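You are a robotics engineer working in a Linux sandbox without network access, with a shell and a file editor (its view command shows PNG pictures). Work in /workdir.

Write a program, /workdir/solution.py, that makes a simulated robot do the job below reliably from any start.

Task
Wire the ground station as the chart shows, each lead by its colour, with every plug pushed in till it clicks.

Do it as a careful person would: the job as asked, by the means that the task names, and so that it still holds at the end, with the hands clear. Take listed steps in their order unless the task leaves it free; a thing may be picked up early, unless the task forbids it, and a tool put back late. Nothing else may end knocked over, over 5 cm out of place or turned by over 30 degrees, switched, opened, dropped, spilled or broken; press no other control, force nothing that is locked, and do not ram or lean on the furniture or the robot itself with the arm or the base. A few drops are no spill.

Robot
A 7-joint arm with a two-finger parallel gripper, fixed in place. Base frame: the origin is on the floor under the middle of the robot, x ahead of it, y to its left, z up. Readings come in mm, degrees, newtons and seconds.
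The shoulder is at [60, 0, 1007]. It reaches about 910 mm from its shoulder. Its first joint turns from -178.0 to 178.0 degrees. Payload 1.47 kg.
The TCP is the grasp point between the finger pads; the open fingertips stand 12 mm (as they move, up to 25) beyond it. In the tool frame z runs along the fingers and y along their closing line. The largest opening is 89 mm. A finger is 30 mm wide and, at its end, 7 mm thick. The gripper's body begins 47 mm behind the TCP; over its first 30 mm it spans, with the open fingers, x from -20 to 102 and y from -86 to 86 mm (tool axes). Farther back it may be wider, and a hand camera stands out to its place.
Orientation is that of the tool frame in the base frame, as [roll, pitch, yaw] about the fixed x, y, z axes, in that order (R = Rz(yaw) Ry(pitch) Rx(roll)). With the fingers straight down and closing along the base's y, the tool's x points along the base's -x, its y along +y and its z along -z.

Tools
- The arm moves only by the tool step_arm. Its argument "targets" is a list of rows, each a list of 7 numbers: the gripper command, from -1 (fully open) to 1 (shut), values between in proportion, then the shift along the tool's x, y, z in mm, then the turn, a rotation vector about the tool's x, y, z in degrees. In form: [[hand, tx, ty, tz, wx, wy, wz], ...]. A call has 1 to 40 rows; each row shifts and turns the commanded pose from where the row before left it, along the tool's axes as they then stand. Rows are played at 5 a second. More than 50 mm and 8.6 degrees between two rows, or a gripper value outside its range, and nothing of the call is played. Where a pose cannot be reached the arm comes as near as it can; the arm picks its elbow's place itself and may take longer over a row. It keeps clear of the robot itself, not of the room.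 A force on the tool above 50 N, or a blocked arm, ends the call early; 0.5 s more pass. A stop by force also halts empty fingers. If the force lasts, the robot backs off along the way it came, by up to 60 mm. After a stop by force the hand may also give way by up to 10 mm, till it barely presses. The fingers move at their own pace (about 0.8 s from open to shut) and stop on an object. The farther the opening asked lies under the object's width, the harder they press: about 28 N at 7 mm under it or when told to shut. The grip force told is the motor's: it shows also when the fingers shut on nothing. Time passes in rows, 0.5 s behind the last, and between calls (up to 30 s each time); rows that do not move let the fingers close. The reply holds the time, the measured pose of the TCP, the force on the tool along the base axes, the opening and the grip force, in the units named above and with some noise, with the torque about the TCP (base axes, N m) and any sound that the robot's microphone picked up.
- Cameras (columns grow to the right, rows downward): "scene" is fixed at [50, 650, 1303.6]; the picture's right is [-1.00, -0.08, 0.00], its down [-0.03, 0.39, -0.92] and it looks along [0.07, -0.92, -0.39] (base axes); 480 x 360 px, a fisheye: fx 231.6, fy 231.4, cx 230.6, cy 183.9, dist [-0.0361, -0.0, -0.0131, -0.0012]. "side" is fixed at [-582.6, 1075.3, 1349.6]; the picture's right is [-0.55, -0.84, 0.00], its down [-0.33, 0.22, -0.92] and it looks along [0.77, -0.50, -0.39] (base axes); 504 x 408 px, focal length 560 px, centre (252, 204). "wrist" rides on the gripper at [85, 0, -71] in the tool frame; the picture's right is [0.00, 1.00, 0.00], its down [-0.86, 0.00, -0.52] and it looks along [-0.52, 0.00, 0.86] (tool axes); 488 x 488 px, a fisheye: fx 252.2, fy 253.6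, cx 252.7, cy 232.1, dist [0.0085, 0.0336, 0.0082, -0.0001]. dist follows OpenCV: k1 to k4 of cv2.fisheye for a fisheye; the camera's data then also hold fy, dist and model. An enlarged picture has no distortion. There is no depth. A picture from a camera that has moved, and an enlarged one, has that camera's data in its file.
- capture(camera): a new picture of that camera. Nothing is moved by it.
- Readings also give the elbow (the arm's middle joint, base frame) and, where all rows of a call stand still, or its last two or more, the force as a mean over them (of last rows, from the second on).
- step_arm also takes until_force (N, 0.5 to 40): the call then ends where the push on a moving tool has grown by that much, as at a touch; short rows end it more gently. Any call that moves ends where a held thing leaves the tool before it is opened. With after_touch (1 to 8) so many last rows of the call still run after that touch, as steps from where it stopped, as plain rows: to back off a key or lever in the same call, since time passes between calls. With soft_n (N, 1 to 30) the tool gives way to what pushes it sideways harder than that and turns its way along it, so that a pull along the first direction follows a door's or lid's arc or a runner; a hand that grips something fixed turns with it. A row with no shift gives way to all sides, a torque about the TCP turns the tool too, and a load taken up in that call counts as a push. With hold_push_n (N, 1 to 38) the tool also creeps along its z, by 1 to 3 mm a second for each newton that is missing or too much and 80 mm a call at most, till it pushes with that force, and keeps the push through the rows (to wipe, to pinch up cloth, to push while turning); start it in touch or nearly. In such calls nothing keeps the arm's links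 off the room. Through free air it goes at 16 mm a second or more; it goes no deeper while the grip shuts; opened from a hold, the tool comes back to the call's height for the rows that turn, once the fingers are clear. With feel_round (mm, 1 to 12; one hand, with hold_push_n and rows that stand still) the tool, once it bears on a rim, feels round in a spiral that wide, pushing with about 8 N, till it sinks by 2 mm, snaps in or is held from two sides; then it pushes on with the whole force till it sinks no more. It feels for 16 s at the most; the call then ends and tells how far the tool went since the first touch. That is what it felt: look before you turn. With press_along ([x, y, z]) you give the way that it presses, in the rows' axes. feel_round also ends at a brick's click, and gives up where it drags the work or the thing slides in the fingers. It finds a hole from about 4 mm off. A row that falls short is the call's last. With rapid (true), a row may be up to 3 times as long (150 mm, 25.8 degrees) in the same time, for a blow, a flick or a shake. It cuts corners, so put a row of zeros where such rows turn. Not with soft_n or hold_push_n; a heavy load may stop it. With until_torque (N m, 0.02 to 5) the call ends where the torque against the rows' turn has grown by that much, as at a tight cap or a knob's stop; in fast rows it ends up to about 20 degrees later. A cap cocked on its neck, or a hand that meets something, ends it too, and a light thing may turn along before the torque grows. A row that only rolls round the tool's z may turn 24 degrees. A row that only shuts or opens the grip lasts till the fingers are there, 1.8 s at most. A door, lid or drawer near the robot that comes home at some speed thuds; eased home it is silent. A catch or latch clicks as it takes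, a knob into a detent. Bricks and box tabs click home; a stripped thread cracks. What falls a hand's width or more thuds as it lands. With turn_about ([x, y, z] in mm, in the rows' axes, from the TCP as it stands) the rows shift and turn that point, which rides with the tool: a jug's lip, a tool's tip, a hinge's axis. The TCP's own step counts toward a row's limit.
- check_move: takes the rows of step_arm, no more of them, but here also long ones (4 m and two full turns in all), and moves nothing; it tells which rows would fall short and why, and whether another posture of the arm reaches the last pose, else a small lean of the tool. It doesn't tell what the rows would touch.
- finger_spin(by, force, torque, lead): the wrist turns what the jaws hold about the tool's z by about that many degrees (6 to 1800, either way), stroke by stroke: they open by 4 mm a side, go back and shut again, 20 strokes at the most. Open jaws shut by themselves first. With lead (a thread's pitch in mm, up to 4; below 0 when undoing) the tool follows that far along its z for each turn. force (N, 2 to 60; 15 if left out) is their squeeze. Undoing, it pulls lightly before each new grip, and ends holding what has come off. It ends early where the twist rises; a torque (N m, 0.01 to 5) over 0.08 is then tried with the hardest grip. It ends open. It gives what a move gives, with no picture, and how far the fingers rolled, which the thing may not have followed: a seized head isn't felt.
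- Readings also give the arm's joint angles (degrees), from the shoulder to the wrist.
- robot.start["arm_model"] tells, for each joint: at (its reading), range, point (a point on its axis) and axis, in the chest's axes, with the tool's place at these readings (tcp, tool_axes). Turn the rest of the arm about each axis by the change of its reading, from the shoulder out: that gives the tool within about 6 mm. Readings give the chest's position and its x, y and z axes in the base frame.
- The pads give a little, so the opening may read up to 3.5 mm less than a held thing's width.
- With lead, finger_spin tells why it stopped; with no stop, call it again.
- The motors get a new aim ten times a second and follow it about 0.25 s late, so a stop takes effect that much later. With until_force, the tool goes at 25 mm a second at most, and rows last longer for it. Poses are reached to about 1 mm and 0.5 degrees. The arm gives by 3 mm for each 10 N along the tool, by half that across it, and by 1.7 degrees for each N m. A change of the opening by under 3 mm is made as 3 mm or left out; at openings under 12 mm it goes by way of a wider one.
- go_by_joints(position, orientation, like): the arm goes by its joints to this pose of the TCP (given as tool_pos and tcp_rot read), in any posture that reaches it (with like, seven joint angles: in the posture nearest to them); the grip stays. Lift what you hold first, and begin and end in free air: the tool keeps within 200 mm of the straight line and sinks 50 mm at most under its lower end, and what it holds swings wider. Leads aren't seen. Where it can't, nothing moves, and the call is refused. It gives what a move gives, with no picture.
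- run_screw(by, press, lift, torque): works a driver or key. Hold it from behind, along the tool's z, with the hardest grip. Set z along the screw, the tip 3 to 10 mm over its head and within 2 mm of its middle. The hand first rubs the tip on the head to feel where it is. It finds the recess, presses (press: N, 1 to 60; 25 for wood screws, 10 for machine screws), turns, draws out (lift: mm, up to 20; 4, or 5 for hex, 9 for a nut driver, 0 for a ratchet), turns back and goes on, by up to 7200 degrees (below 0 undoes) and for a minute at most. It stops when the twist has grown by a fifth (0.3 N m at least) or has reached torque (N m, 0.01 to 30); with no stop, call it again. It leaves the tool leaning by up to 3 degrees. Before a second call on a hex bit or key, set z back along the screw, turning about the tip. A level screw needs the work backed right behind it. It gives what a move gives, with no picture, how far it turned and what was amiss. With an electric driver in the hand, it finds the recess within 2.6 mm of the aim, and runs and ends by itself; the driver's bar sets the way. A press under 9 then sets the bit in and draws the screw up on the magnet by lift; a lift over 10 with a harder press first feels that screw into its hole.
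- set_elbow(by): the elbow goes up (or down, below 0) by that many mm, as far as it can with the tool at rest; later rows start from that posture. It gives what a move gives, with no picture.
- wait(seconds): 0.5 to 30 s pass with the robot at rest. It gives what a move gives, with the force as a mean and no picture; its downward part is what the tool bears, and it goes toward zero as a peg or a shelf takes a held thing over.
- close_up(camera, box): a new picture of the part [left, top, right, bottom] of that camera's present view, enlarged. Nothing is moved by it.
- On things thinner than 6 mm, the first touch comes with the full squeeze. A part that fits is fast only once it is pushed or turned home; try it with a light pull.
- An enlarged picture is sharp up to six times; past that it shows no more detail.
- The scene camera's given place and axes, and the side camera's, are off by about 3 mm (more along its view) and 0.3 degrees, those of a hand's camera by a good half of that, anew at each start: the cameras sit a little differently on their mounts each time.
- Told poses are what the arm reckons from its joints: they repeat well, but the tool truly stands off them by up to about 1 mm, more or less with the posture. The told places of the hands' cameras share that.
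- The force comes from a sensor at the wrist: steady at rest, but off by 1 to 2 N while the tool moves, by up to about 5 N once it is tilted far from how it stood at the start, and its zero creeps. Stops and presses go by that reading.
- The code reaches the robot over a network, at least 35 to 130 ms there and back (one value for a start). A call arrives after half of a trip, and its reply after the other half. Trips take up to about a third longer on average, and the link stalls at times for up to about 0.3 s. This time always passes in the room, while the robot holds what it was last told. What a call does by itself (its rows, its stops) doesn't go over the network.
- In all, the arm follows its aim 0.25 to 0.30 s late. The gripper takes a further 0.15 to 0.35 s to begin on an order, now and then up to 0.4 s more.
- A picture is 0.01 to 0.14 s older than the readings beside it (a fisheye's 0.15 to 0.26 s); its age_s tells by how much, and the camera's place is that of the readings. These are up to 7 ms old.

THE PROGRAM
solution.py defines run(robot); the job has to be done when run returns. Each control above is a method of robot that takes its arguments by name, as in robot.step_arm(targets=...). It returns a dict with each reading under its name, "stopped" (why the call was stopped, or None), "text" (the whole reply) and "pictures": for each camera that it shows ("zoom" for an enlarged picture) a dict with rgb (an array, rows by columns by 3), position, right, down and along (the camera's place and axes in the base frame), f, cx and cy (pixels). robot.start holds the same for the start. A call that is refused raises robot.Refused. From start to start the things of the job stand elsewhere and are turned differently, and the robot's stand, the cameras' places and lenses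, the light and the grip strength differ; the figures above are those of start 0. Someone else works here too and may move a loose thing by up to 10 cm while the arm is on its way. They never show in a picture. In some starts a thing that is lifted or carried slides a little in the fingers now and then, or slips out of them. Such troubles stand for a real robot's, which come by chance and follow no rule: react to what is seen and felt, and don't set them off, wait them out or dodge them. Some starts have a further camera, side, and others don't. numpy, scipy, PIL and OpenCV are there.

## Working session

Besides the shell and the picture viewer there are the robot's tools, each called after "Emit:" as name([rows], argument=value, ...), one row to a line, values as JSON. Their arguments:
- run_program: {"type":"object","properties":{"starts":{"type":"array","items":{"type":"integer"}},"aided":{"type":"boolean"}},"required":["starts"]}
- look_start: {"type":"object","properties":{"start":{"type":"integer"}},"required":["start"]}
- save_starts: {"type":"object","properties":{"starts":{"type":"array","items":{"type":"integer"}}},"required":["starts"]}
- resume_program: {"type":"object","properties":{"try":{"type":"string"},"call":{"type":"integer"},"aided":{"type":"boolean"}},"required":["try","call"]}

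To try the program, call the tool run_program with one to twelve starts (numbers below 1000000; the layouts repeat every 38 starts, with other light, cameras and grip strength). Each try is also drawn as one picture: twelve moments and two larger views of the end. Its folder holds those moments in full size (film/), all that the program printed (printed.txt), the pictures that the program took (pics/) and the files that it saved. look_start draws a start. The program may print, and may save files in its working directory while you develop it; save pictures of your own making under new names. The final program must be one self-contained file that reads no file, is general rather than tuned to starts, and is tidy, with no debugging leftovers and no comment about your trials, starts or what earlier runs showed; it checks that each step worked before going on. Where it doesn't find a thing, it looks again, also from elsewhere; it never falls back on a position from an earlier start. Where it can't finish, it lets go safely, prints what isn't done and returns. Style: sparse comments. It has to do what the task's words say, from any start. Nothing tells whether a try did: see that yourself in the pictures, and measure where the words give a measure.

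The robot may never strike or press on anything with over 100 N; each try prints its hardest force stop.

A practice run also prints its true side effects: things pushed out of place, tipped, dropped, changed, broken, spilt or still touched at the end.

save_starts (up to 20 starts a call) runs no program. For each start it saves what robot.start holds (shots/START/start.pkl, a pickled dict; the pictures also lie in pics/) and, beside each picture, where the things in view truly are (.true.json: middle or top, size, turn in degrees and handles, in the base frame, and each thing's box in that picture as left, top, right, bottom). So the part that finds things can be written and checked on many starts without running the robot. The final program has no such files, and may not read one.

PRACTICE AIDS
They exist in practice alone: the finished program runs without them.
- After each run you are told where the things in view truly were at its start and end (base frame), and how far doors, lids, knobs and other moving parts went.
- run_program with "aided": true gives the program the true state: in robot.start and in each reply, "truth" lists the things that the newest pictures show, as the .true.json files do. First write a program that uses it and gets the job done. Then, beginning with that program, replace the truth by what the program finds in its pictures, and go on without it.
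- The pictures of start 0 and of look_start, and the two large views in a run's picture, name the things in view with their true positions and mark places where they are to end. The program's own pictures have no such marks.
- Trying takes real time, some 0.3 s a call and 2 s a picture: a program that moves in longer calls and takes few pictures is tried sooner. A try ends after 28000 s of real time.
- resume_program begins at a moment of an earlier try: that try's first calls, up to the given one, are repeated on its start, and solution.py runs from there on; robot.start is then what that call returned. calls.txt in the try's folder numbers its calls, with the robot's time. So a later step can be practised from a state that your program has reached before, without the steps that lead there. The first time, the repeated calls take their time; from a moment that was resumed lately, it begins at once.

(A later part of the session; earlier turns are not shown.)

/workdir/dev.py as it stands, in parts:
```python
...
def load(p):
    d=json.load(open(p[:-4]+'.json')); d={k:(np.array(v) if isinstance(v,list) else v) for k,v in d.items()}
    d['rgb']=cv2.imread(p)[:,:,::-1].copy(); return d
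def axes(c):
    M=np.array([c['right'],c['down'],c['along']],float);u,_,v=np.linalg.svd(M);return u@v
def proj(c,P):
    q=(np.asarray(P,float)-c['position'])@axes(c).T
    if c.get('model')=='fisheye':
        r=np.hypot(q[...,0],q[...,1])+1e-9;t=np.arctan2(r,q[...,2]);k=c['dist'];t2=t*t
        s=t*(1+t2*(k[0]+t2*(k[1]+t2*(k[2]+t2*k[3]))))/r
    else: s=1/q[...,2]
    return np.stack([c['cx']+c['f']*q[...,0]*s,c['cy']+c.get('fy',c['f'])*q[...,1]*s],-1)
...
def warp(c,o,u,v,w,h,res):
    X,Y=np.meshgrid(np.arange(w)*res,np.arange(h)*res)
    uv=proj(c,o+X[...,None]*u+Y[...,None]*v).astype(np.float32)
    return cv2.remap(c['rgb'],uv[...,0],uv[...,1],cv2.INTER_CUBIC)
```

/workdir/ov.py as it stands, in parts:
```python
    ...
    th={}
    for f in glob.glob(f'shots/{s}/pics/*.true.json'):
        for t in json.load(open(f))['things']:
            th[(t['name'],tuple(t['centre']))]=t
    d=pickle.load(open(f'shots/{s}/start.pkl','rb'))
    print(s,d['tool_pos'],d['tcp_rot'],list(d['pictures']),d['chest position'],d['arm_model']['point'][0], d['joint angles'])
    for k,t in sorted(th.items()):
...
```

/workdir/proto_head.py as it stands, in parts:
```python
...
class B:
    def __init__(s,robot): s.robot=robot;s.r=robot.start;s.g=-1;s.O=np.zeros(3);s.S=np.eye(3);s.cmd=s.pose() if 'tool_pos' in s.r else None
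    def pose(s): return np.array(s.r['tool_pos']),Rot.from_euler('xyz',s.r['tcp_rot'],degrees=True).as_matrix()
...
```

View /tmp/a.png

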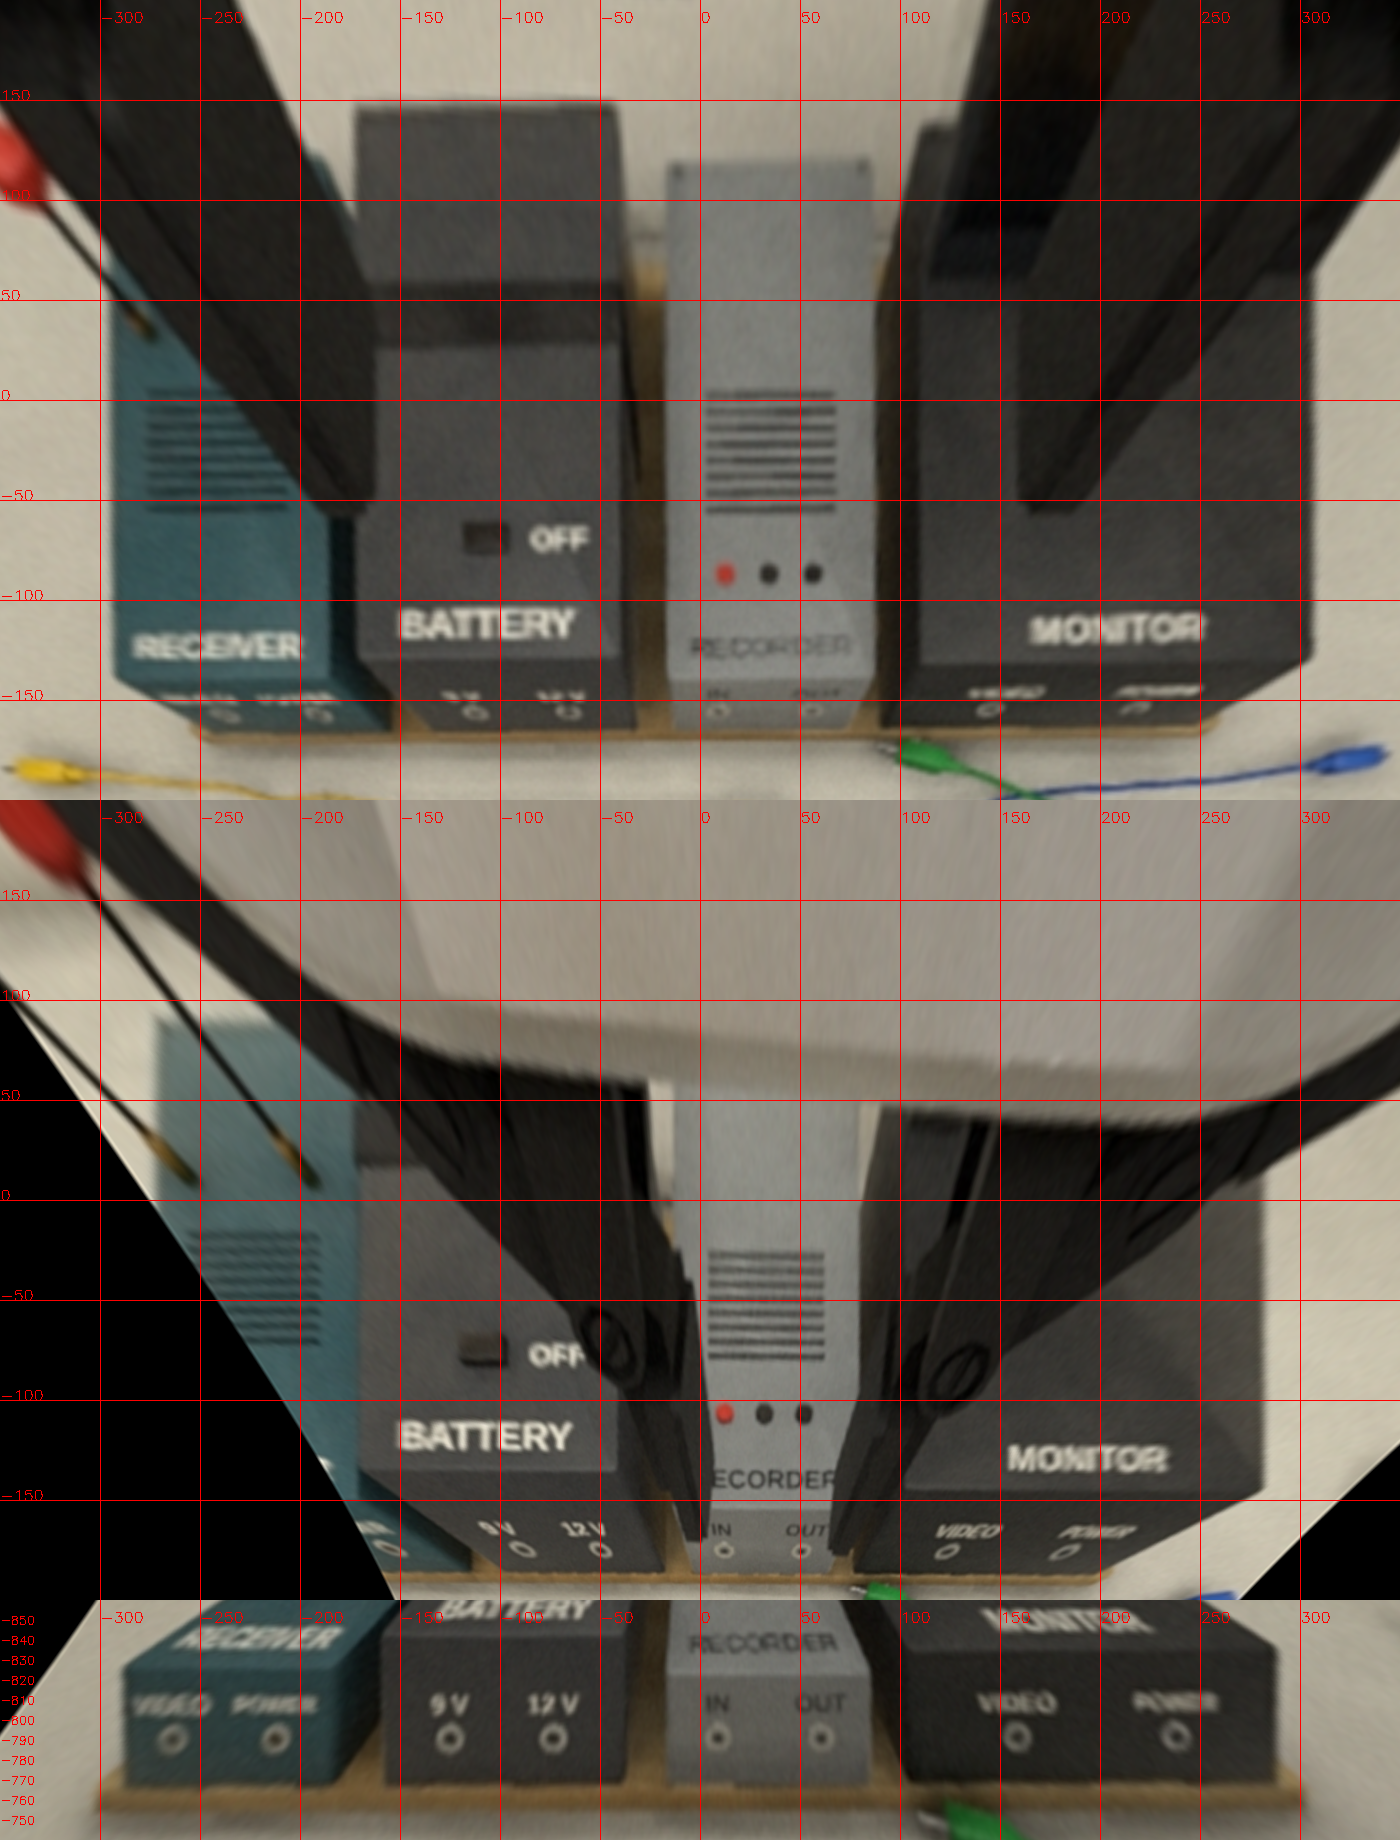

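```bash
cd /workdir; cat > g5.py <<'E'
from dev import *
out=[]
for n in ['runs/003_start0/pics/002_wrist','runs/004_start0/pics/016_wrist','runs/004_start0/pics/069_wrist']:
    c=load(n+'.png')
    c['position']=np.array([85.,0,-71]);c['right']=np.array([0,1.,0]);c['down']=np.array([-0.855,0,-0.5186]);c['along']=np.array([-0.5186,0,0.855])
    im=warp(c,np.array([15,-100,40.]),np.array([0,1.,0]),np.array([0,0,-1.]),1400,630,1/7)
    im=(255*(im/255)**0.6).astype(np.uint8)
    for x in range(-90,100,10): cv2.line(im,((x+100)*7,0),((x+100)*7,800),(255,0,0));cv2.putText(im,str(x),((x+100)*7,22),0,.5,(255,0,0))
    for y in range(-50,40,10): cv2.line(im,(0,(40-y)*7),(1400,(40-y)*7),(255,0,0));cv2.putText(im,str(y),(0,(40-y)*7),0,.5,(255,0,0))
    out.append(im)
cv2.imwrite('/tmp/a.png',np.vstack(out)[:,:,::-1])
import pickle
for s in range(0,38,3):
    d=pickle.load(open(f'shots/{s}/start.pkl','rb'));c=d['pictures']['wrist']
    R=Rot.from_euler('xyz',d['tcp_rot'],degrees=True).as_matrix()
    print(s,np.round(R.T@(c['position']-d['tool_pos']),1),np.round(R.T@c['along'],3),np.round(R.T@c['right'],3),c['f'],c['cx'],c['cy'],c['rgb'].shape,c.get('model'))
E
python3 g5.py
```

```text
0 [ 84.2   0.4 -71.1] [-0.519  0.     0.855] [-0.001  1.    -0.001] 252.2 252.7 232.1 (488, 488, 3) fisheye
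3 [ 83.9  -0.6 -71.3] [-0.517  0.002  0.856] [ 0.001  1.    -0.002] 252.2 252.7 232.1 (488, 488, 3) fisheye
6 [ 84.7  -0.8 -71.1] [-0.517  0.001  0.856] [ 0.     1.    -0.001] 252.2 252.7 232.1 (488, 488, 3) fisheye
9 [ 85.1   0.7 -71.2] [-0.515 -0.     0.857] [-0.  1.  0.] 252.2 252.7 232.1 (488, 488, 3) fisheye
12 [ 84.6   0.7 -71.1] [-0.517  0.001  0.856] [ 0.     1.    -0.001] 252.2 252.7 232.1 (488, 488, 3) fisheye
15 [ 84.2  -0.1 -71.1] [-0.518  0.     0.856] [-0.002  1.    -0.002] 252.2 252.7 232.1 (488, 488, 3) fisheye
18 [ 84.6   0.6 -71.3] [-0.517 -0.002  0.856] [-0.001  1.     0.001] 252.2 252.7 232.1 (488, 488, 3) fisheye
21 [ 84.1   0.2 -71.4] [-0.518 -0.001  0.856] [-0.001  1.     0.001] 252.2 252.7 232.1 (488, 488, 3) fisheye
24 [ 86.1  -0.2 -70.9] [-0.519  0.001  0.855] [ 0.     1.    -0.001] 252.2 252.7 232.1 (488, 488, 3) fisheye
27 [ 86.3   0.  -71.1] [-0.517  0.     0.856] [-0.  1. -0.] 252.2 252.7 232.1 (488, 488, 3) fisheye
30 [ 86.1   0.7 -71.1] [-0.516  0.002  0.857] [ 0.002  1.    -0.001] 252.2 252.7 232.1 (488, 488, 3) fisheye
33 [ 84.4   0.1 -71. ] [-0.516 -0.001  0.856] [0.    1.    0.002] 252.2 252.7 232.1 (488, 488, 3) fisheye
36 [ 84.    0.6 -71.3] [-0.516 -0.001  0.857] [-0.001  1.     0.   ] 252.2 252.7 232.1 (488, 488, 3) fisheye
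```

View /tmp/a.png

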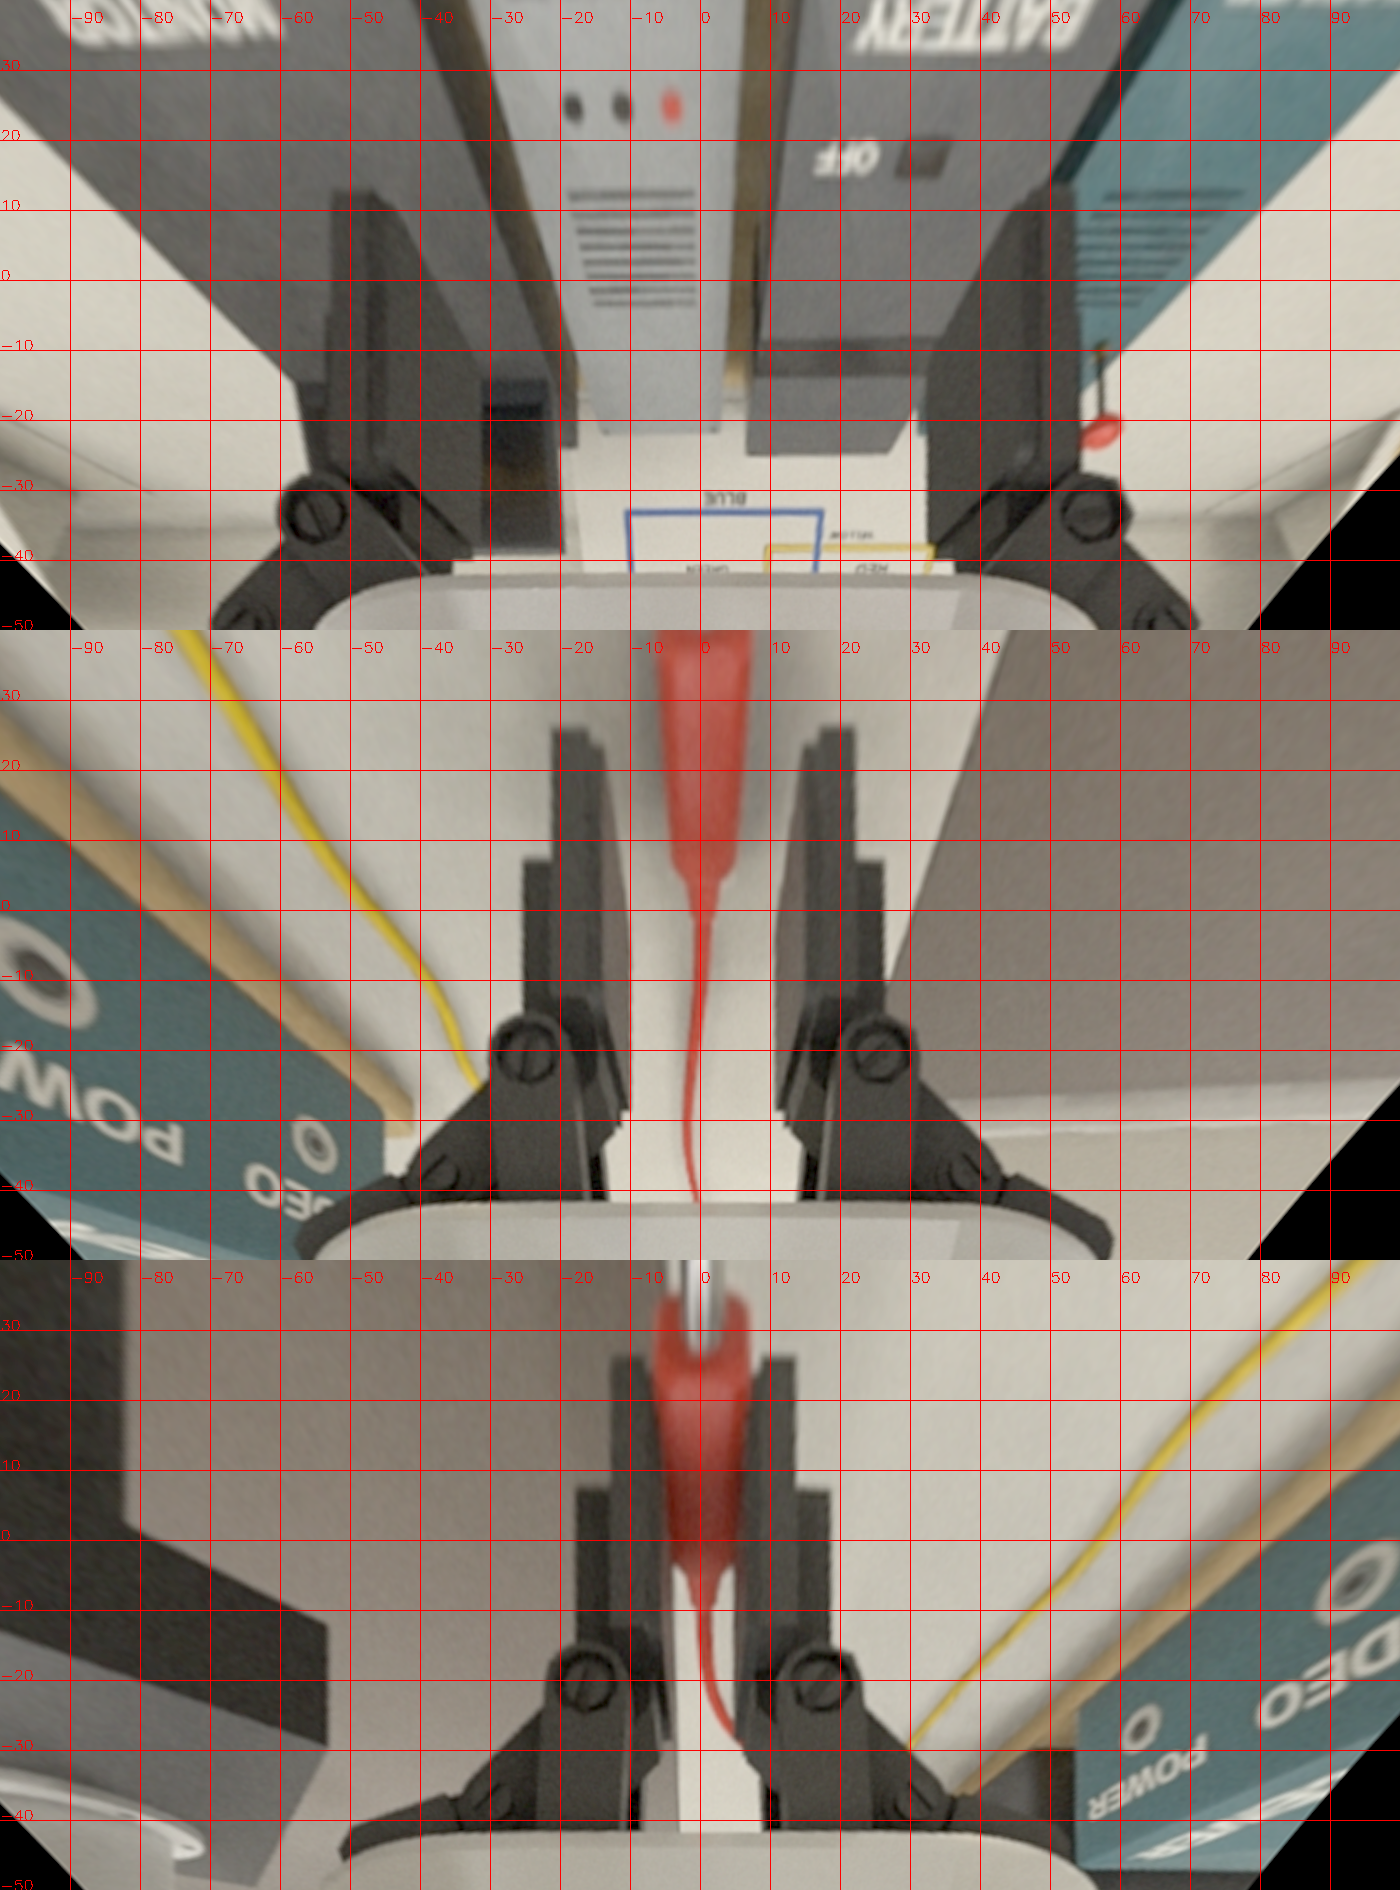

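```bash
cd /workdir; cat > g6.py <<'E'
from dev import *
# body edge row and finger screw positions across starts
ref=None
for s in range(0,38):
    d=pickle.load(open(f'shots/{s}/start.pkl','rb'));c=d['pictures']['wrist']
    R=Rot.from_euler('xyz',d['tcp_rot'],degrees=True).as_matrix()
    g=cv2.cvtColor(c['rgb'],cv2.COLOR_RGB2GRAY).astype(np.float32)
    g=np.log(g+5);g=cv2.GaussianBlur(g,(0,0),1)-cv2.GaussianBlur(g,(0,0),4)
    if ref is None: ref=g
    o=[]
    for (x0,y0,x1,y1) in [(30,385,130,440),(370,385,470,440)]:
        m=cv2.matchTemplate(g[y0-12:y1+12,x0-12:x1+12],ref[y0:y1,x0:x1],cv2.TM_CCOEFF_NORMED)
        m=cv2.resize(m,None,fx=10,fy=10,interpolation=cv2.INTER_CUBIC);j,i=np.unravel_index(m.argmax(),m.shape);o+=[round(i/10-12.45,1),round(j/10-12.45,1),round(float(m.max()),2)]
    if s<20: print(s,np.round(R.T@(c['position']-d['tool_pos']),1),np.array(o))
P={'016':([241.2, 455.7, 789.2],[-179.9, -0.3, -49.9]),'025':([344.4, 416.0, 815.9],[-180.0, -0.2, 44.8]),'060':([169.1, 472.1, 849.7],[179.9, -0.3, 137.0]),'030':([365.4, 438.7, 809.7],[-180.0, -0.2, 45.2])}
for n,(p,r) in P.items():
    c=load(f'runs/004_start0/pics/{n}_wrist.png');R=Rot.from_euler('xyz',r,degrees=True).as_matrix();print(np.round(R.T@(c['position']-p),1),np.round(R.T@c['along'],4),np.round(R.T@c['right'],4))
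E
python3 g6.py
```

```text
0 [ 84.2   0.4 -71.1] [-0.1   0.2   1.   -0.3  -0.3   1.01]
1 [ 84.2  -0.4 -71. ] [-3.4   5.8   0.86 -8.4   8.7   0.89]
2 [ 85.1  -1.1 -71.2] [10.4   5.4   0.83 -8.4   4.2   0.92]
3 [ 83.9  -0.6 -71.3] [  0.4    3.9    0.94 -11.     6.4    0.86]
4 [ 84.8   0.9 -71.3] [-1.5   0.4   0.98 -7.4   2.4   0.92]
5 [ 85.   -1.  -71.3] [ 0.2  11.4   0.81  1.5  12.4   0.87]
6 [ 84.7  -0.8 -71.1] [-11.2    6.4    0.83   5.9    8.4    0.91]
7 [ 85.9  -0.3 -70.9] [-0.5   3.7   0.93 -7.6   5.6   0.87]
8 [ 85.3   0.8 -71.3] [-2.4   1.2   0.96  3.6   1.7   0.98]
9 [ 85.1   0.7 -71.2] [ -4.9    9.7    0.77 -11.2   12.4    0.72]
10 [ 85.2   1.  -71.1] [-1.3   3.6   0.95 -0.4   4.4   0.98]
11 [ 85.3  -0.9 -71. ] [ 11.2   -3.5    0.84 -10.6   -4.5    0.94]
12 [ 84.6   0.7 -71.1] [-5.2  -2.3   0.91 -7.4   1.7   0.93]
13 [ 84.3   0.1 -71.1] [-1.4   5.2   0.92 -2.6   6.7   0.91]
14 [ 85.   -0.8 -71.1] [-1.3   3.4   0.95 -5.8   6.6   0.92]
15 [ 84.2  -0.1 -71.1] [ 8.4  -0.8   0.87 -3.6  -2.6   0.99]
16 [ 86.2   0.7 -71.2] [-1.9   0.6   0.98 -5.4   2.4   0.98]
17 [ 84.7   0.7 -71.1] [  8.2   -1.5    0.96 -12.4   -1.     0.95]
18 [ 84.6   0.6 -71.3] [-0.5   8.2   0.87 -0.4   8.4   0.92]
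19 [ 85.6  -1.  -71. ] [-5.6  12.4   0.45  5.4  12.4   0.56]
[ 84.8  -0.9 -71.3] [-0.5172 -0.0016  0.8559] [-8.0e-04  1.0e+00  1.4e-03]
[ 86.    0.2 -71. ] [-5.17e-01  2.00e-04  8.56e-01] [-0.0013  1.     -0.001 ]
[ 85.    0.7 -71.3] [-5.178e-01  1.000e-04  8.555e-01] [-2.e-04  1.e+00 -2.e-04]
[ 86.   0. -71.] [-5.168e-01  6.000e-04  8.561e-01] [-2.e-04  1.e+00 -8.e-04]
```

```bash
mkdir -p /workdir/src; cd /workdir; cat > src/a_geom.py <<'E'
"""Wires the ground station as its chart shows. Only the wrist camera is used."""
import cv2
import numpy as np
from scipy import ndimage
from scipy.optimize import least_squares
from scipy.spatial import cKDTree
from scipy.spatial.transform import Rotation

# Station frame: x to the right along the front panels, y into them, z up from the floor.
TABLE = 750.0
SOCKET_X = np.array([-266.0, -214.0, -126.0, -74.0, 9.0, 61.0, 160.0, 240.0])
SOCKET_Z = 790.0
UNITS = [(-293, -187, 826, "teal"), (-162, -38, 842, "dark"), (-17, 87, 822, "grey"), (105, 295, 836, "dark")]
UNIT_DEPTH = 260
BOARD_HALF = 310

SHOULDER = np.array([60.0, 0.0, 1007.0])
CAMERA_AT = np.array([85.0, 0.0, -71.0])
DOWN = np.diag([1.0, -1.0, -1.0])
UP = np.array([0.0, 0.0, 1.0])
FINGERTIP = 25.0


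def turn(axis, degrees):
    return Rotation.from_euler(axis, degrees, degrees=True).as_matrix()


def wrap(degrees):
    return (degrees + 180.0) % 360.0 - 180.0


def heading(v):
    return float(np.degrees(np.arctan2(v[1], v[0])))


def unit(degrees):
    return np.array([np.cos(np.radians(degrees)), np.sin(np.radians(degrees))])


def at_height(xy, z):
    xy = np.asarray(xy, float)
    return np.concatenate([xy, np.full(xy.shape[:-1] + (1,), float(z))], -1)


def grid(xs, ys):
    return np.stack(np.meshgrid(xs, ys), -1).astype(float)


def ramp(value, low, high):
    return np.clip((value - low) / (high - low), 0.0, 1.0)


class Frame:
    """An upright frame given in the base frame."""

    def __init__(self, origin, yaw):
        self.origin, self.yaw, self.axes = np.asarray(origin, float), float(yaw), turn("z", yaw)

    def to_base(self, points):
        return np.asarray(points, float) @ self.axes.T + self.origin

    def from_base(self, points):
        return (np.asarray(points, float) - self.origin) @ self.axes


class View:
    """A wrist picture with its camera; mount is a shift and a turn in the camera's own axes."""

    def __init__(self, picture, tool_pos, tool_axes, opening):
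        self.rgb = np.asarray(picture["rgb"], np.float32)
        u, _, v = np.linalg.svd(np.array([picture["right"], picture["down"], picture["along"]], float))
        self.told_axes, self.told_pos = u @ v, np.asarray(picture["position"], float)
        self.focal = np.array([picture["f"], picture.get("fy", picture["f"])])
        self.centre = np.array([picture["cx"], picture["cy"]])
        self.dist = picture["dist"] if picture.get("model") == "fisheye" else None
        self.tool_pos, self.tool_axes, self.opening = tool_pos, tool_axes, opening
        self.told_offset = self.told_pos - tool_pos - tool_axes @ CAMERA_AT
        self.set_mount(np.zeros(6), np.zeros(3))

    def set_mount(self, mount, offset):
        self.pos = self.told_pos - offset + mount[:3] @ self.told_axes
        self.axes = Rotation.from_rotvec(mount[3:], degrees=True).as_matrix() @ self.told_axes

    def project(self, points):
        q = (np.asarray(points, float) - self.pos) @ self.axes.T
        if self.dist is None:
            scale = 1.0 / np.maximum(q[..., 2], 1e-3)
        else:
            radius = np.hypot(q[..., 0], q[..., 1]) + 1e-9
            angle = np.arctan2(radius, q[..., 2])
            scale = angle * np.polyval([*self.dist[::-1], 1.0], angle ** 2) / radius
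        return self.centre + self.focal * q[..., :2] * scale[..., None]

    def sees(self, points):
        """Which points lie in the picture and are not behind the gripper."""
        uv = self.project(points)
        inside = np.all((uv > 1) & (uv < np.array(self.rgb.shape[1::-1]) - 2), -1)
        if self.dist is not None:
            inside &= np.linalg.norm((uv - self.centre) / self.focal, axis=-1) < 1.08
        ray = (np.asarray(points, float) - self.pos) @ self.tool_axes
        reach = (CAMERA_AT[0] - 15.0) / np.maximum(-ray[..., 0], 1e-3)
        side, depth = np.abs(ray[..., 1]) * reach, CAMERA_AT[2] + ray[..., 2] * reach
        tip, half = (FINGERTIP if self.opening < 50 else 14.0), self.opening / 2
        finger = (depth < tip + 6) & (side > 0.68 * half - 4) & (side < half + 17)
        linkage = depth < tip - 42 - 0.5 * np.maximum(side - half - 20, 0)
        return inside & ~finger & ~(linkage & (side > 0.68 * half - 4)) & (depth > -37)

    def sample(self, points, image=None):
        uv = self.project(points).astype(np.float32)
        flat = uv.reshape(-1, uv.shape[-2], 2)
        values = cv2.remap(self.rgb if image is None else image, flat, None, cv2.INTER_LINEAR,
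                           borderMode=cv2.BORDER_REPLICATE)
        return values.reshape(uv.shape[:-1] + values.shape[2:])


def table_white(colours):
    """The colour of the bench, which is the large, bright and pale thing among these."""
    colours = colours.reshape(-1, 3)
    light = colours.min(1)
    return np.maximum(np.median(colours[light >= 0.85 * np.percentile(light, 96)], 0), 1.0)


E
cat > src/b_station.py <<'E'
def surface_maps(views, z, axis):
    """Evidence, from -1 to 1, for each kind of surface on a level plane."""
    points = at_height(grid(axis, axis), z)
    sums, count = {}, np.zeros(points.shape[:2])
    for view in views:
        seen = view.sees(points)
        if not seen.any():
            continue
        colour = view.sample(points)
        colour = colour / table_white(colour[seen])
        light, cool = colour.mean(-1), colour[..., 1:].min(-1)
        teal = ramp((cool - colour[..., 0]) / (cool + 0.05), 0.12, 0.25)
        kinds = {"teal": teal, "white": ramp(light, 0.62, 0.78), "dark": ramp(light, 0.6, 0.45) * (1 - teal),
                 "grey": ramp(light, 0.42, 0.52) * ramp(light, 0.88, 0.78) * (1 - teal)}
        for kind, value in kinds.items():
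            sums[kind] = sums.get(kind, 0.0) + (2 * value - 1) * seen
        count += seen
    return {kind: cv2.GaussianBlur(total / np.maximum(count, 1), (0, 0), 1.0) for kind, total in sums.items()}


def locate_station(views):
    """Rough frame of the station from the tops of its units and the bench in front, and how well they fit."""
    step = 5.0
    axis = np.arange(-1300, 1301, step)
    high, low = surface_maps(views, 830, axis), surface_maps(views, TABLE, axis)
    if not high or not low:
        return None, 0.0
    weights = {"teal": 1.5, "grey": 1.5, "dark": 1.0}
    parts = [(high[kind], grid(np.linspace(left + 8, right - 8, 5), np.linspace(12, 190, 5)), weights[kind])
             for left, right, _, kind in UNITS]
    along = np.linspace(-290, 290, 16)
    parts += [(low["white"], grid(along, [-14, -45, -90]), 1.5), (-low["white"], grid(along, [10]), 1.0),
              (low["white"], grid([-400, -335, 335, 400], [-60, -20, 0]), 0.5),
              (high["white"], grid([-335, 335], [40, 100, 160]), 0.5)]

    def scores(origins, yaw):
        total = 0.0
        for evidence, points, weight in parts:
            where = origins[:, None] + points.reshape(-1, 2) @ turn("z", yaw)[:2, :2].T
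            cell = np.clip(np.rint((where - axis[0]) / step).astype(int), 0, len(axis) - 1)
            total = total + weight * evidence[cell[..., 1], cell[..., 0]].mean(1)
        return total / sum(part[2] for part in parts)

    def best(candidates):
        found = [(scores(origins, yaw), origins, yaw) for origins, yaw in candidates]
        return max(((s.max(), origins[s.argmax()], yaw) for s, origins, yaw in found), key=lambda f: f[0])

    ahead = grid(np.arange(-450, 451, 18), np.arange(280, 800, 15)).reshape(-1, 2)
    _, origin, yaw = best((SHOULDER[:2] + ahead @ turn("z", a)[:2, :2].T, a) for a in np.arange(-180, 180, 4.0))
    near = grid(np.arange(-24, 25, 3), np.arange(-24, 25, 3)).reshape(-1, 2)
    score, origin, yaw = best((origin + near, a) for a in yaw + np.arange(-5, 5.1, 0.5))
    return Frame([*origin, 0.0], yaw), float(score)


E
cat > t1.py <<'E'
import pickle,time,json,glob
exec(open('src/a_geom.py').read());exec(open('src/b_station.py').read())
ims=[]
for s in range(38):
    d=pickle.load(open(f'shots/{s}/start.pkl','rb'))
    v=View(d['pictures']['wrist'],np.array(d['tool_pos']),Rotation.from_euler('xyz',d['tcp_rot'],degrees=True).as_matrix(),89)
    t=time.time();F,sc=locate_station([v])
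    tr=[t for f in glob.glob(f'shots/{s}/pics/*.true.json') for t in json.load(open(f))['things'] if t['name']=='ground station']
    print(s,np.round(F.to_base([0,140,0])[:2]),F.yaw,round(sc,2),round(time.time()-t,1),(tr[0]['centre'],tr[0]['yaw']) if tr else '','robot',np.round(F.from_base(SHOULDER)[:2]))
    P=F.to_base(at_height(grid(np.arange(-550,550,3),np.arange(60,-260,-3)),753))
    im=(v.sample(P)*(0.3+0.7*v.sees(P)[...,None])).astype(np.uint8)
    cv2.line(im,(80,20),(287,20),(255,0,255));cv2.putText(im,str(s),(0,12),0,.5,(255,255,0))
    ims.append(im)
ims+=[ims[0]*0]*2
cv2.imwrite('/tmp/a.png',np.vstack([np.hstack(ims[i:i+4]) for i in range(0,40,4)])[:,:,::-1])
E
python3 t1.py
```

```text
0 [570. 472.] -43.5 0.69 1.3 ([577.0, 473.0, 848.0], -45.0) robot [ -45. -554.]
1 [575. 449.] -48.5 0.4 1.2  robot [  -5. -544.]
2 [603. 304.] -44.0 0.56 1.3  robot [-180. -456.]
3 [437. 520.] -44.0 0.47 1.2  robot [  90. -497.]
4 [662. 363.] -44.5 0.71 1.2  robot [-175. -541.]
5 [ 264. -632.] -136.0 0.66 1.1  robot [-292. -456.]
6 [609. 438.] -43.5 0.68 1.2  robot [ -97. -555.]
7 [598. 246.] -44.0 0.69 1.2 ([602.0, 257.0, 848.0], -44.0) robot [-216. -411.]
8 [633. 322.] -44.0 0.49 1.3  robot [-188. -490.]
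9 [636. 270.] -54.0 0.5 1.2  robot [-120. -485.]
10 [697. 451.] -50.0 0.31 1.3  robot [ -64. -638.]
11 [574. 410.] -40.0 0.71 1.3  robot [-130. -505.]
12 [620. 381.] -45.0 0.45 1.2  robot [-126. -525.]
13 [ 651. -188.] -89.0 0.6 1.3  robot [-198. -448.]
14 [606. 269.] -46.0 0.51 1.3  robot [-186. -439.]
15 [591. 309.] -44.5 0.74 1.3 ([596.0, 310.0, 848.0], -45.0) robot [-162. -453.]
16 [515. 416.] -40.0 0.68 1.4 ([523.0, 419.0, 848.0], -41.0) robot [ -81. -472.]
17 [646. 411.] -43.5 0.5 1.4  robot [-143. -562.]
18 [587. 271.] -48.0 0.55 1.3  robot [-151. -433.]
19 [519. 336.] -41.5 0.5 1.4  robot [-121. -416.]
20 [589. 294.] -87.0 0.53 1.4  robot [ 266. -404.]
21 [672. 406.] -48.0 0.63 1.4 ([676.0, 405.0, 848.0], -49.0) robot [-108. -587.]
22 [642. 341.] -46.5 0.59 1.5  robot [-153. -517.]
23 [574. 423.] -47.5 0.71 1.4  robot [ -35. -525.]
24 [577. 486.] -44.5 0.59 1.6  robot [ -28. -569.]
25 [ 734. -202.] -90.0 0.63 1.4  robot [-202. -534.]
26 [719. 300.] -47.0 0.54 1.4  robot [-230. -546.]
27 [521. 330.] -49.0 0.69 1.3 ([527.0, 334.0, 848.0], -50.0) robot [ -53. -425.]
28 [566. 326.] -49.5 0.68 1.2 ([553.0, 314.0, 848.0], -45.0) robot [ -81. -456.]
29 [ 596. -104.] -85.5 0.54 1.3 ([600.0, -109.0, 848.0], -87.0) robot [-146. -387.]
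30 [531. 302.] -43.5 0.52 1.4  robot [-134. -403.]
31 [616. 458.] -48.0 0.58 1.3  robot [ -32. -580.]
32 [651. 347.] -40.0 0.72 1.4  robot [-230. -505.]
33 [561. 522.] -38.5 0.63 1.4  robot [ -67. -581.]
34 [621. 275.] -43.5 0.49 1.4  robot [-218. -445.]
35 [648. 412.] -40.5 0.6 1.3  robot [-180. -555.]
36 [567. 308.] -48.0 0.45 1.3  robot [-110. -443.]
37 [654. -78.] -83.5 0.75 1.3 ([658.0, -80.0, 848.0], -84.0) robot [-145. -441.]
```

View /tmp/a.png

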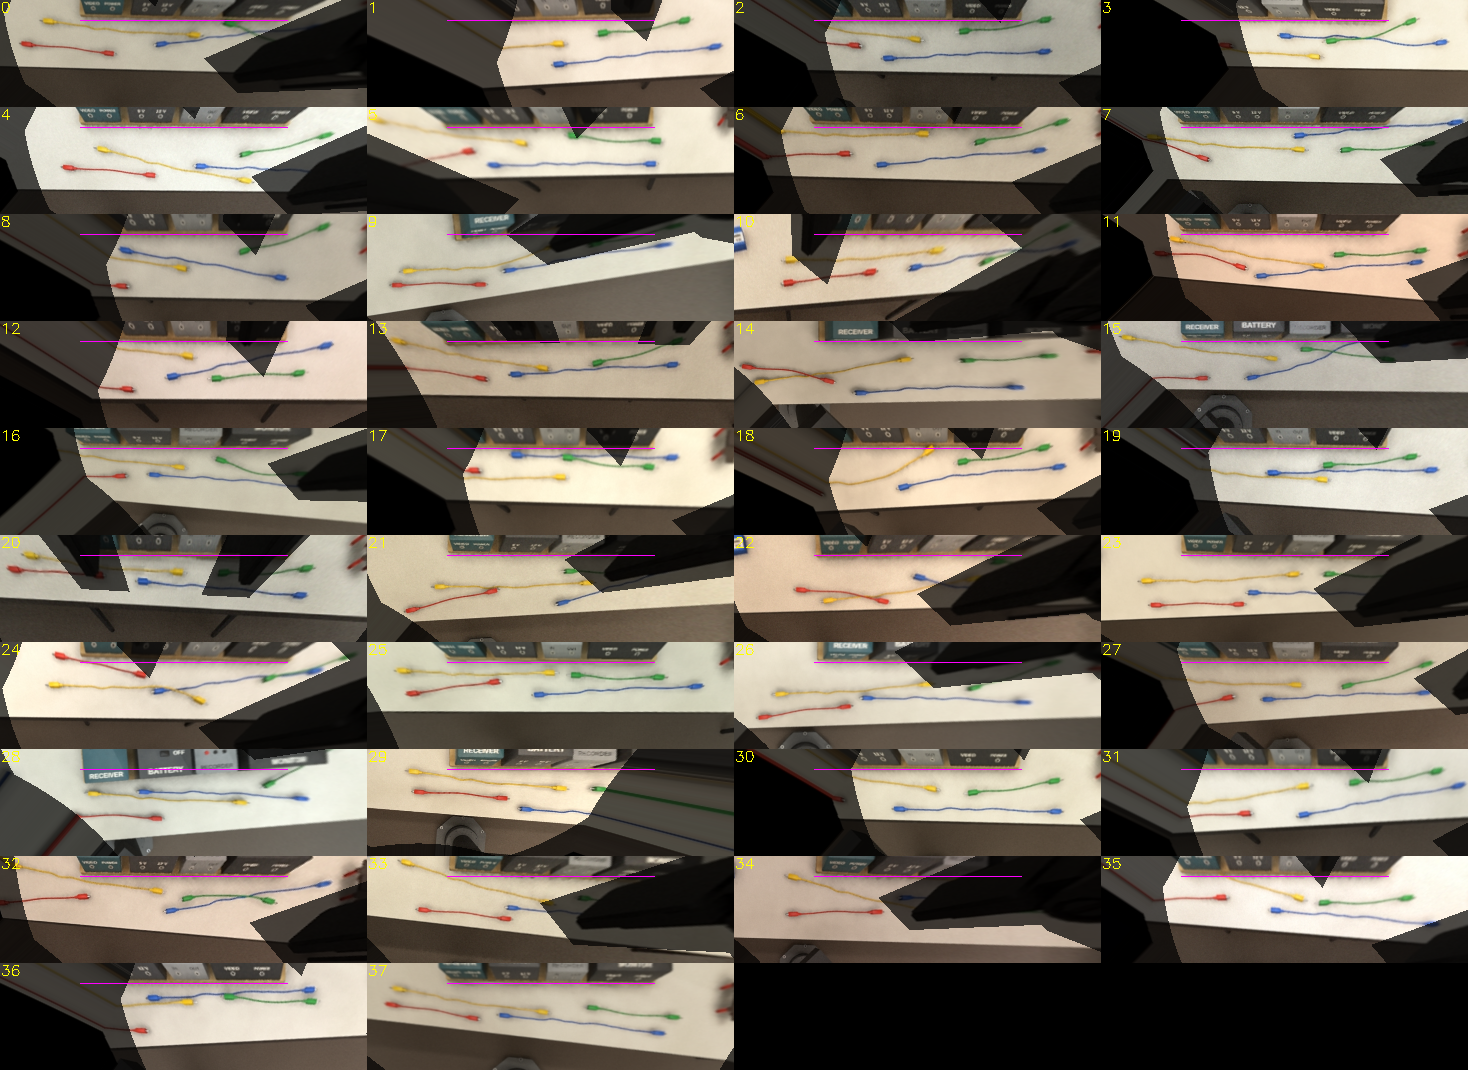

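```bash
cd /workdir; cat > src/c_arm.py <<'E'
class Trouble(Exception):
    """A step did not go as planned."""


def tool_axes(yaw, roll=0.0, pitch=0.0):
    """Fingers down, camera side towards yaw; roll and pitch lean the tool about its own level axes."""
    return Rotation.from_euler("xyz", [roll, pitch, yaw], degrees=True).as_matrix() @ DOWN


class Arm:
    """Moves the tool through poses [x, y, z, yaw, roll, pitch] of a frame and keeps track of what was commanded."""

    def __init__(self, robot):
        self.robot, self.state = robot, robot.start
        self.frame = Frame(np.zeros(3), 0.0)
        self.grip = -1.0
        self.mount, self.offset = np.zeros(6), np.zeros(3)
        self.aim = self.measured()

    def measured(self):
        axes = Rotation.from_euler("xyz", self.state["tcp_rot"], degrees=True).as_matrix()
        return np.array(self.state["tool_pos"], float), axes

    def pose(self, placed=None):
        """The measured pose, or the given one; its yaw is the one within the wrist's range."""
        position, axes = placed or self.measured()
        roll, pitch, yaw = Rotation.from_matrix(self.frame.axes.T @ axes @ DOWN).as_euler("xyz", degrees=True)
        local = self.frame.from_base(position)
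        return np.array([*local, self.wrist_yaw(local, yaw), roll, pitch])

    def outward(self, position):
        return 90 + wrap(heading(np.asarray(position[:2]) - self.frame.from_base(SHOULDER)[:2]) - 90)

    def wrist_yaw(self, position, yaw):
        middle = self.outward(position)
        return middle + wrap(yaw - middle)

    def placed(self, pose):
        pose = np.pad(np.asarray(pose, float), (0, 6 - len(pose)))
        return self.frame.to_base(pose[:3]), self.frame.axes @ tool_axes(*pose[3:])

    def force(self):
        return np.array(self.state.get("mean force", self.state["contact_force"]), float) @ self.frame.axes

    def heard(self, *sounds):
        lines = [line for line in self.state["text"].splitlines() if line.startswith("heard")]
        return any(sound in line for line in lines for sound in sounds)

    def rows_through(self, poses, pace):
        rows, aims, last = [], [], self.pose(self.aim)
        position, axes = self.aim
        for pose in poses:
            pose = np.pad(np.asarray(pose, float), (0, 6 - len(pose)))
            change = pose - last
            count = int(np.ceil(max(np.linalg.norm(change[:3]) / pace, np.linalg.norm(change[3:]) / 8.0, 1e-3)))
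            for i in range(count):
                new_position, new_axes = self.placed(last + change * (i + 1) / count)
                twist = Rotation.from_matrix(axes.T @ new_axes).as_rotvec(degrees=True)
                rows.append([self.grip, *((new_position - position) @ axes), *twist])
                position, axes = new_position, new_axes
                aims.append((position, axes))
            last = pose
        return rows, aims

    def play(self, rows, **options):
        self.state = self.robot.step_arm(targets=[[float(v) for v in row] for row in rows], **options)
        return self.state["stopped"] or ("out of reach" if "out of reach" in self.state["text"] else None)

    def move(self, *poses, pace=40.0, rest=1, **options):
        """Returns why the move ended early, or None."""
        rows, aims = self.rows_through(poses, pace)
        rows, aims = rows + [[self.grip] + [0.0] * 6] * rest, aims + aims[-1:] * rest
        for first in range(0, len(rows), 40):
            part = aims[first:first + 40]
            stopped = self.play(rows[first:first + 40], **options)
            if stopped:
                self.aim_after_stop(stopped, [self.aim] + part)
                return stopped
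            self.aim = part[-1]
        return None

    def aim_after_stop(self, reason, aims):
        position, axes = self.measured()
        if "on the row's line" in reason:
            line = np.concatenate([np.linspace(a[0], b[0], 20, endpoint=False) for a, b in zip(aims, aims[1:])])
            nearest = np.linalg.norm(line - position, axis=1).argmin()
            position, axes = line[nearest], aims[nearest // 20 + 1][1]
        self.aim = position, axes

    def go(self, *poses, **options):
        """A move through free air that has to arrive."""
        for _ in range(2):
            stopped = self.move(*poses, **options)
            if stopped:
                raise Trouble(f"the arm stopped on its way ({stopped})")
            position, axes = self.measured()
            askew = np.degrees(Rotation.from_matrix(axes.T @ self.aim[1]).magnitude())
            if np.linalg.norm(position - self.aim[0]) < 2.5 and askew < 1.2:
                return
            self.aim, poses = (position, axes), poses[-1:]

    def fingers(self, opening):
        """Opens to that many mm; 0 shuts."""
        grip = float(np.clip(1 - 2 * opening / 89.0, -1, 1))
        if grip != self.grip:
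            self.grip = grip
            self.play([[grip] + [0.0] * 6] * 3)

    def upright(self, pose):
        """Goes to the pose with the elbow up and the wrist free to turn both ways."""
        position, axes = self.placed(pose)
        swing = heading(position - SHOULDER)
        like = [swing, 0, 0, 105, 0, 75, wrap(swing - self.frame.yaw - pose[3])]
        try:
            self.state = self.robot.go_by_joints(
                position=position.tolist(), like=[float(a) for a in like],
                orientation=Rotation.from_matrix(axes).as_euler("xyz", degrees=True).tolist())
        except self.robot.Refused:
            return False
        self.aim = self.measured()
        return not self.state["stopped"]

    def view(self, picture):
        view = View(picture, *self.measured(), self.state["grip_width"])
        view.set_mount(self.mount, self.offset)
        return view

    def look(self):
        return self.view(self.robot.capture(camera="wrist")["pictures"]["wrist"])

    def look_closely(self, points):
        """An enlarged picture round these points of the base frame."""
        position, axes = self.measured()
        wide = View(self.robot.start["pictures"]["wrist"], *self.first_pose, 0.0)
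        uv = wide.project(((points - position) @ axes) @ self.first_pose[1].T + self.first_pose[0])
        size = np.array(wide.rgb.shape[1::-1])
        half = min(np.ptp(uv, axis=0).max() / 2 + 6, size.min() / 2 - 1)
        middle = np.clip((uv.min(0) + uv.max(0)) / 2, half, size - 1 - half)
        box = [int(v) for v in (*(middle - half), *(middle + half))]
        return self.view(self.robot.close_up(camera="wrist", box=box)["pictures"]["zoom"])


E
sed -i 's/        self.aim = self.measured()\n\n    def measured//' src/c_arm.py
python3 - <<'E'
p='/workdir/src/c_arm.py';s=open(p).read()
s=s.replace("        self.mount, self.offset = np.zeros(6), np.zeros(3)\n        self.aim = self.measured()","        self.mount, self.offset = np.zeros(6), np.zeros(3)\n        self.aim = self.first_pose = self.measured()")
open(p,'w').write(s)
E
cat src/a_geom.py src/b_station.py src/c_arm.py > solution.py; cat >> solution.py <<'E'
import pickle
def run(robot):
    arm=Arm(robot)
    views=[arm.view(robot.start['pictures']['wrist'])]
    F,sc=locate_station(views);print(F.origin,F.yaw,sc)
    arm.frame=F
    data={'F':(F.origin,F.yaw),'pics':[],'truth':[]}
    def snap(tag,r=None,key='wrist'):
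        r=r or robot.capture(camera='wrist');data['pics'].append((tag,r['pictures'][key],*arm.measured(),arm.state['grip_width']));data['truth'].append(r.get('truth'))
        print(tag,np.round(arm.pose(),1),arm.state['joint angles'],arm.state['elbow'],arm.state['time_s'])
    def cam(x,y,z,yaw):
        p=np.array([x,y,z])-tool_axes(yaw)@CAMERA_AT
        m=arm.outward(p);yaw=np.clip(yaw,m-135,m+135)
        p=np.array([x,y,z])-tool_axes(yaw)@CAMERA_AT
        return [*p,yaw]
    ok=arm.upright(cam(0,-50,1130,90));print('upright',ok,arm.state['text'].split('\n')[-3:])
    snap('mid')
    for x in (-330,0,330):
        arm.go(cam(x,-50,1040,90));snap('top')
    for x,y,z,yaw in [(300,-140,950,-25),(50,-150,950,-35),(-150,-140,950,-15),(-260,-140,950,200),(-20,-150,950,205),(160,-140,950,185)]:
        arm.go(cam(x,y,z,yaw),rest=2);snap('side')
    arm.go(cam(-60,-20,1200,90),cam(-60,20,1200,-50));snap('chart')
    v=arm.look_closely(F.to_base([[-290,340,780],[130,340,780],[-290,490,1010],[130,490,1010]]))
    data['chart']=v.__dict__
    for p in data['pics']: p[1]['rgb']=cv2.imencode('.png',p[1]['rgb'])[1]
    pickle.dump(data,open('data.pkl','wb'))
E
```

```text
(no output)
```

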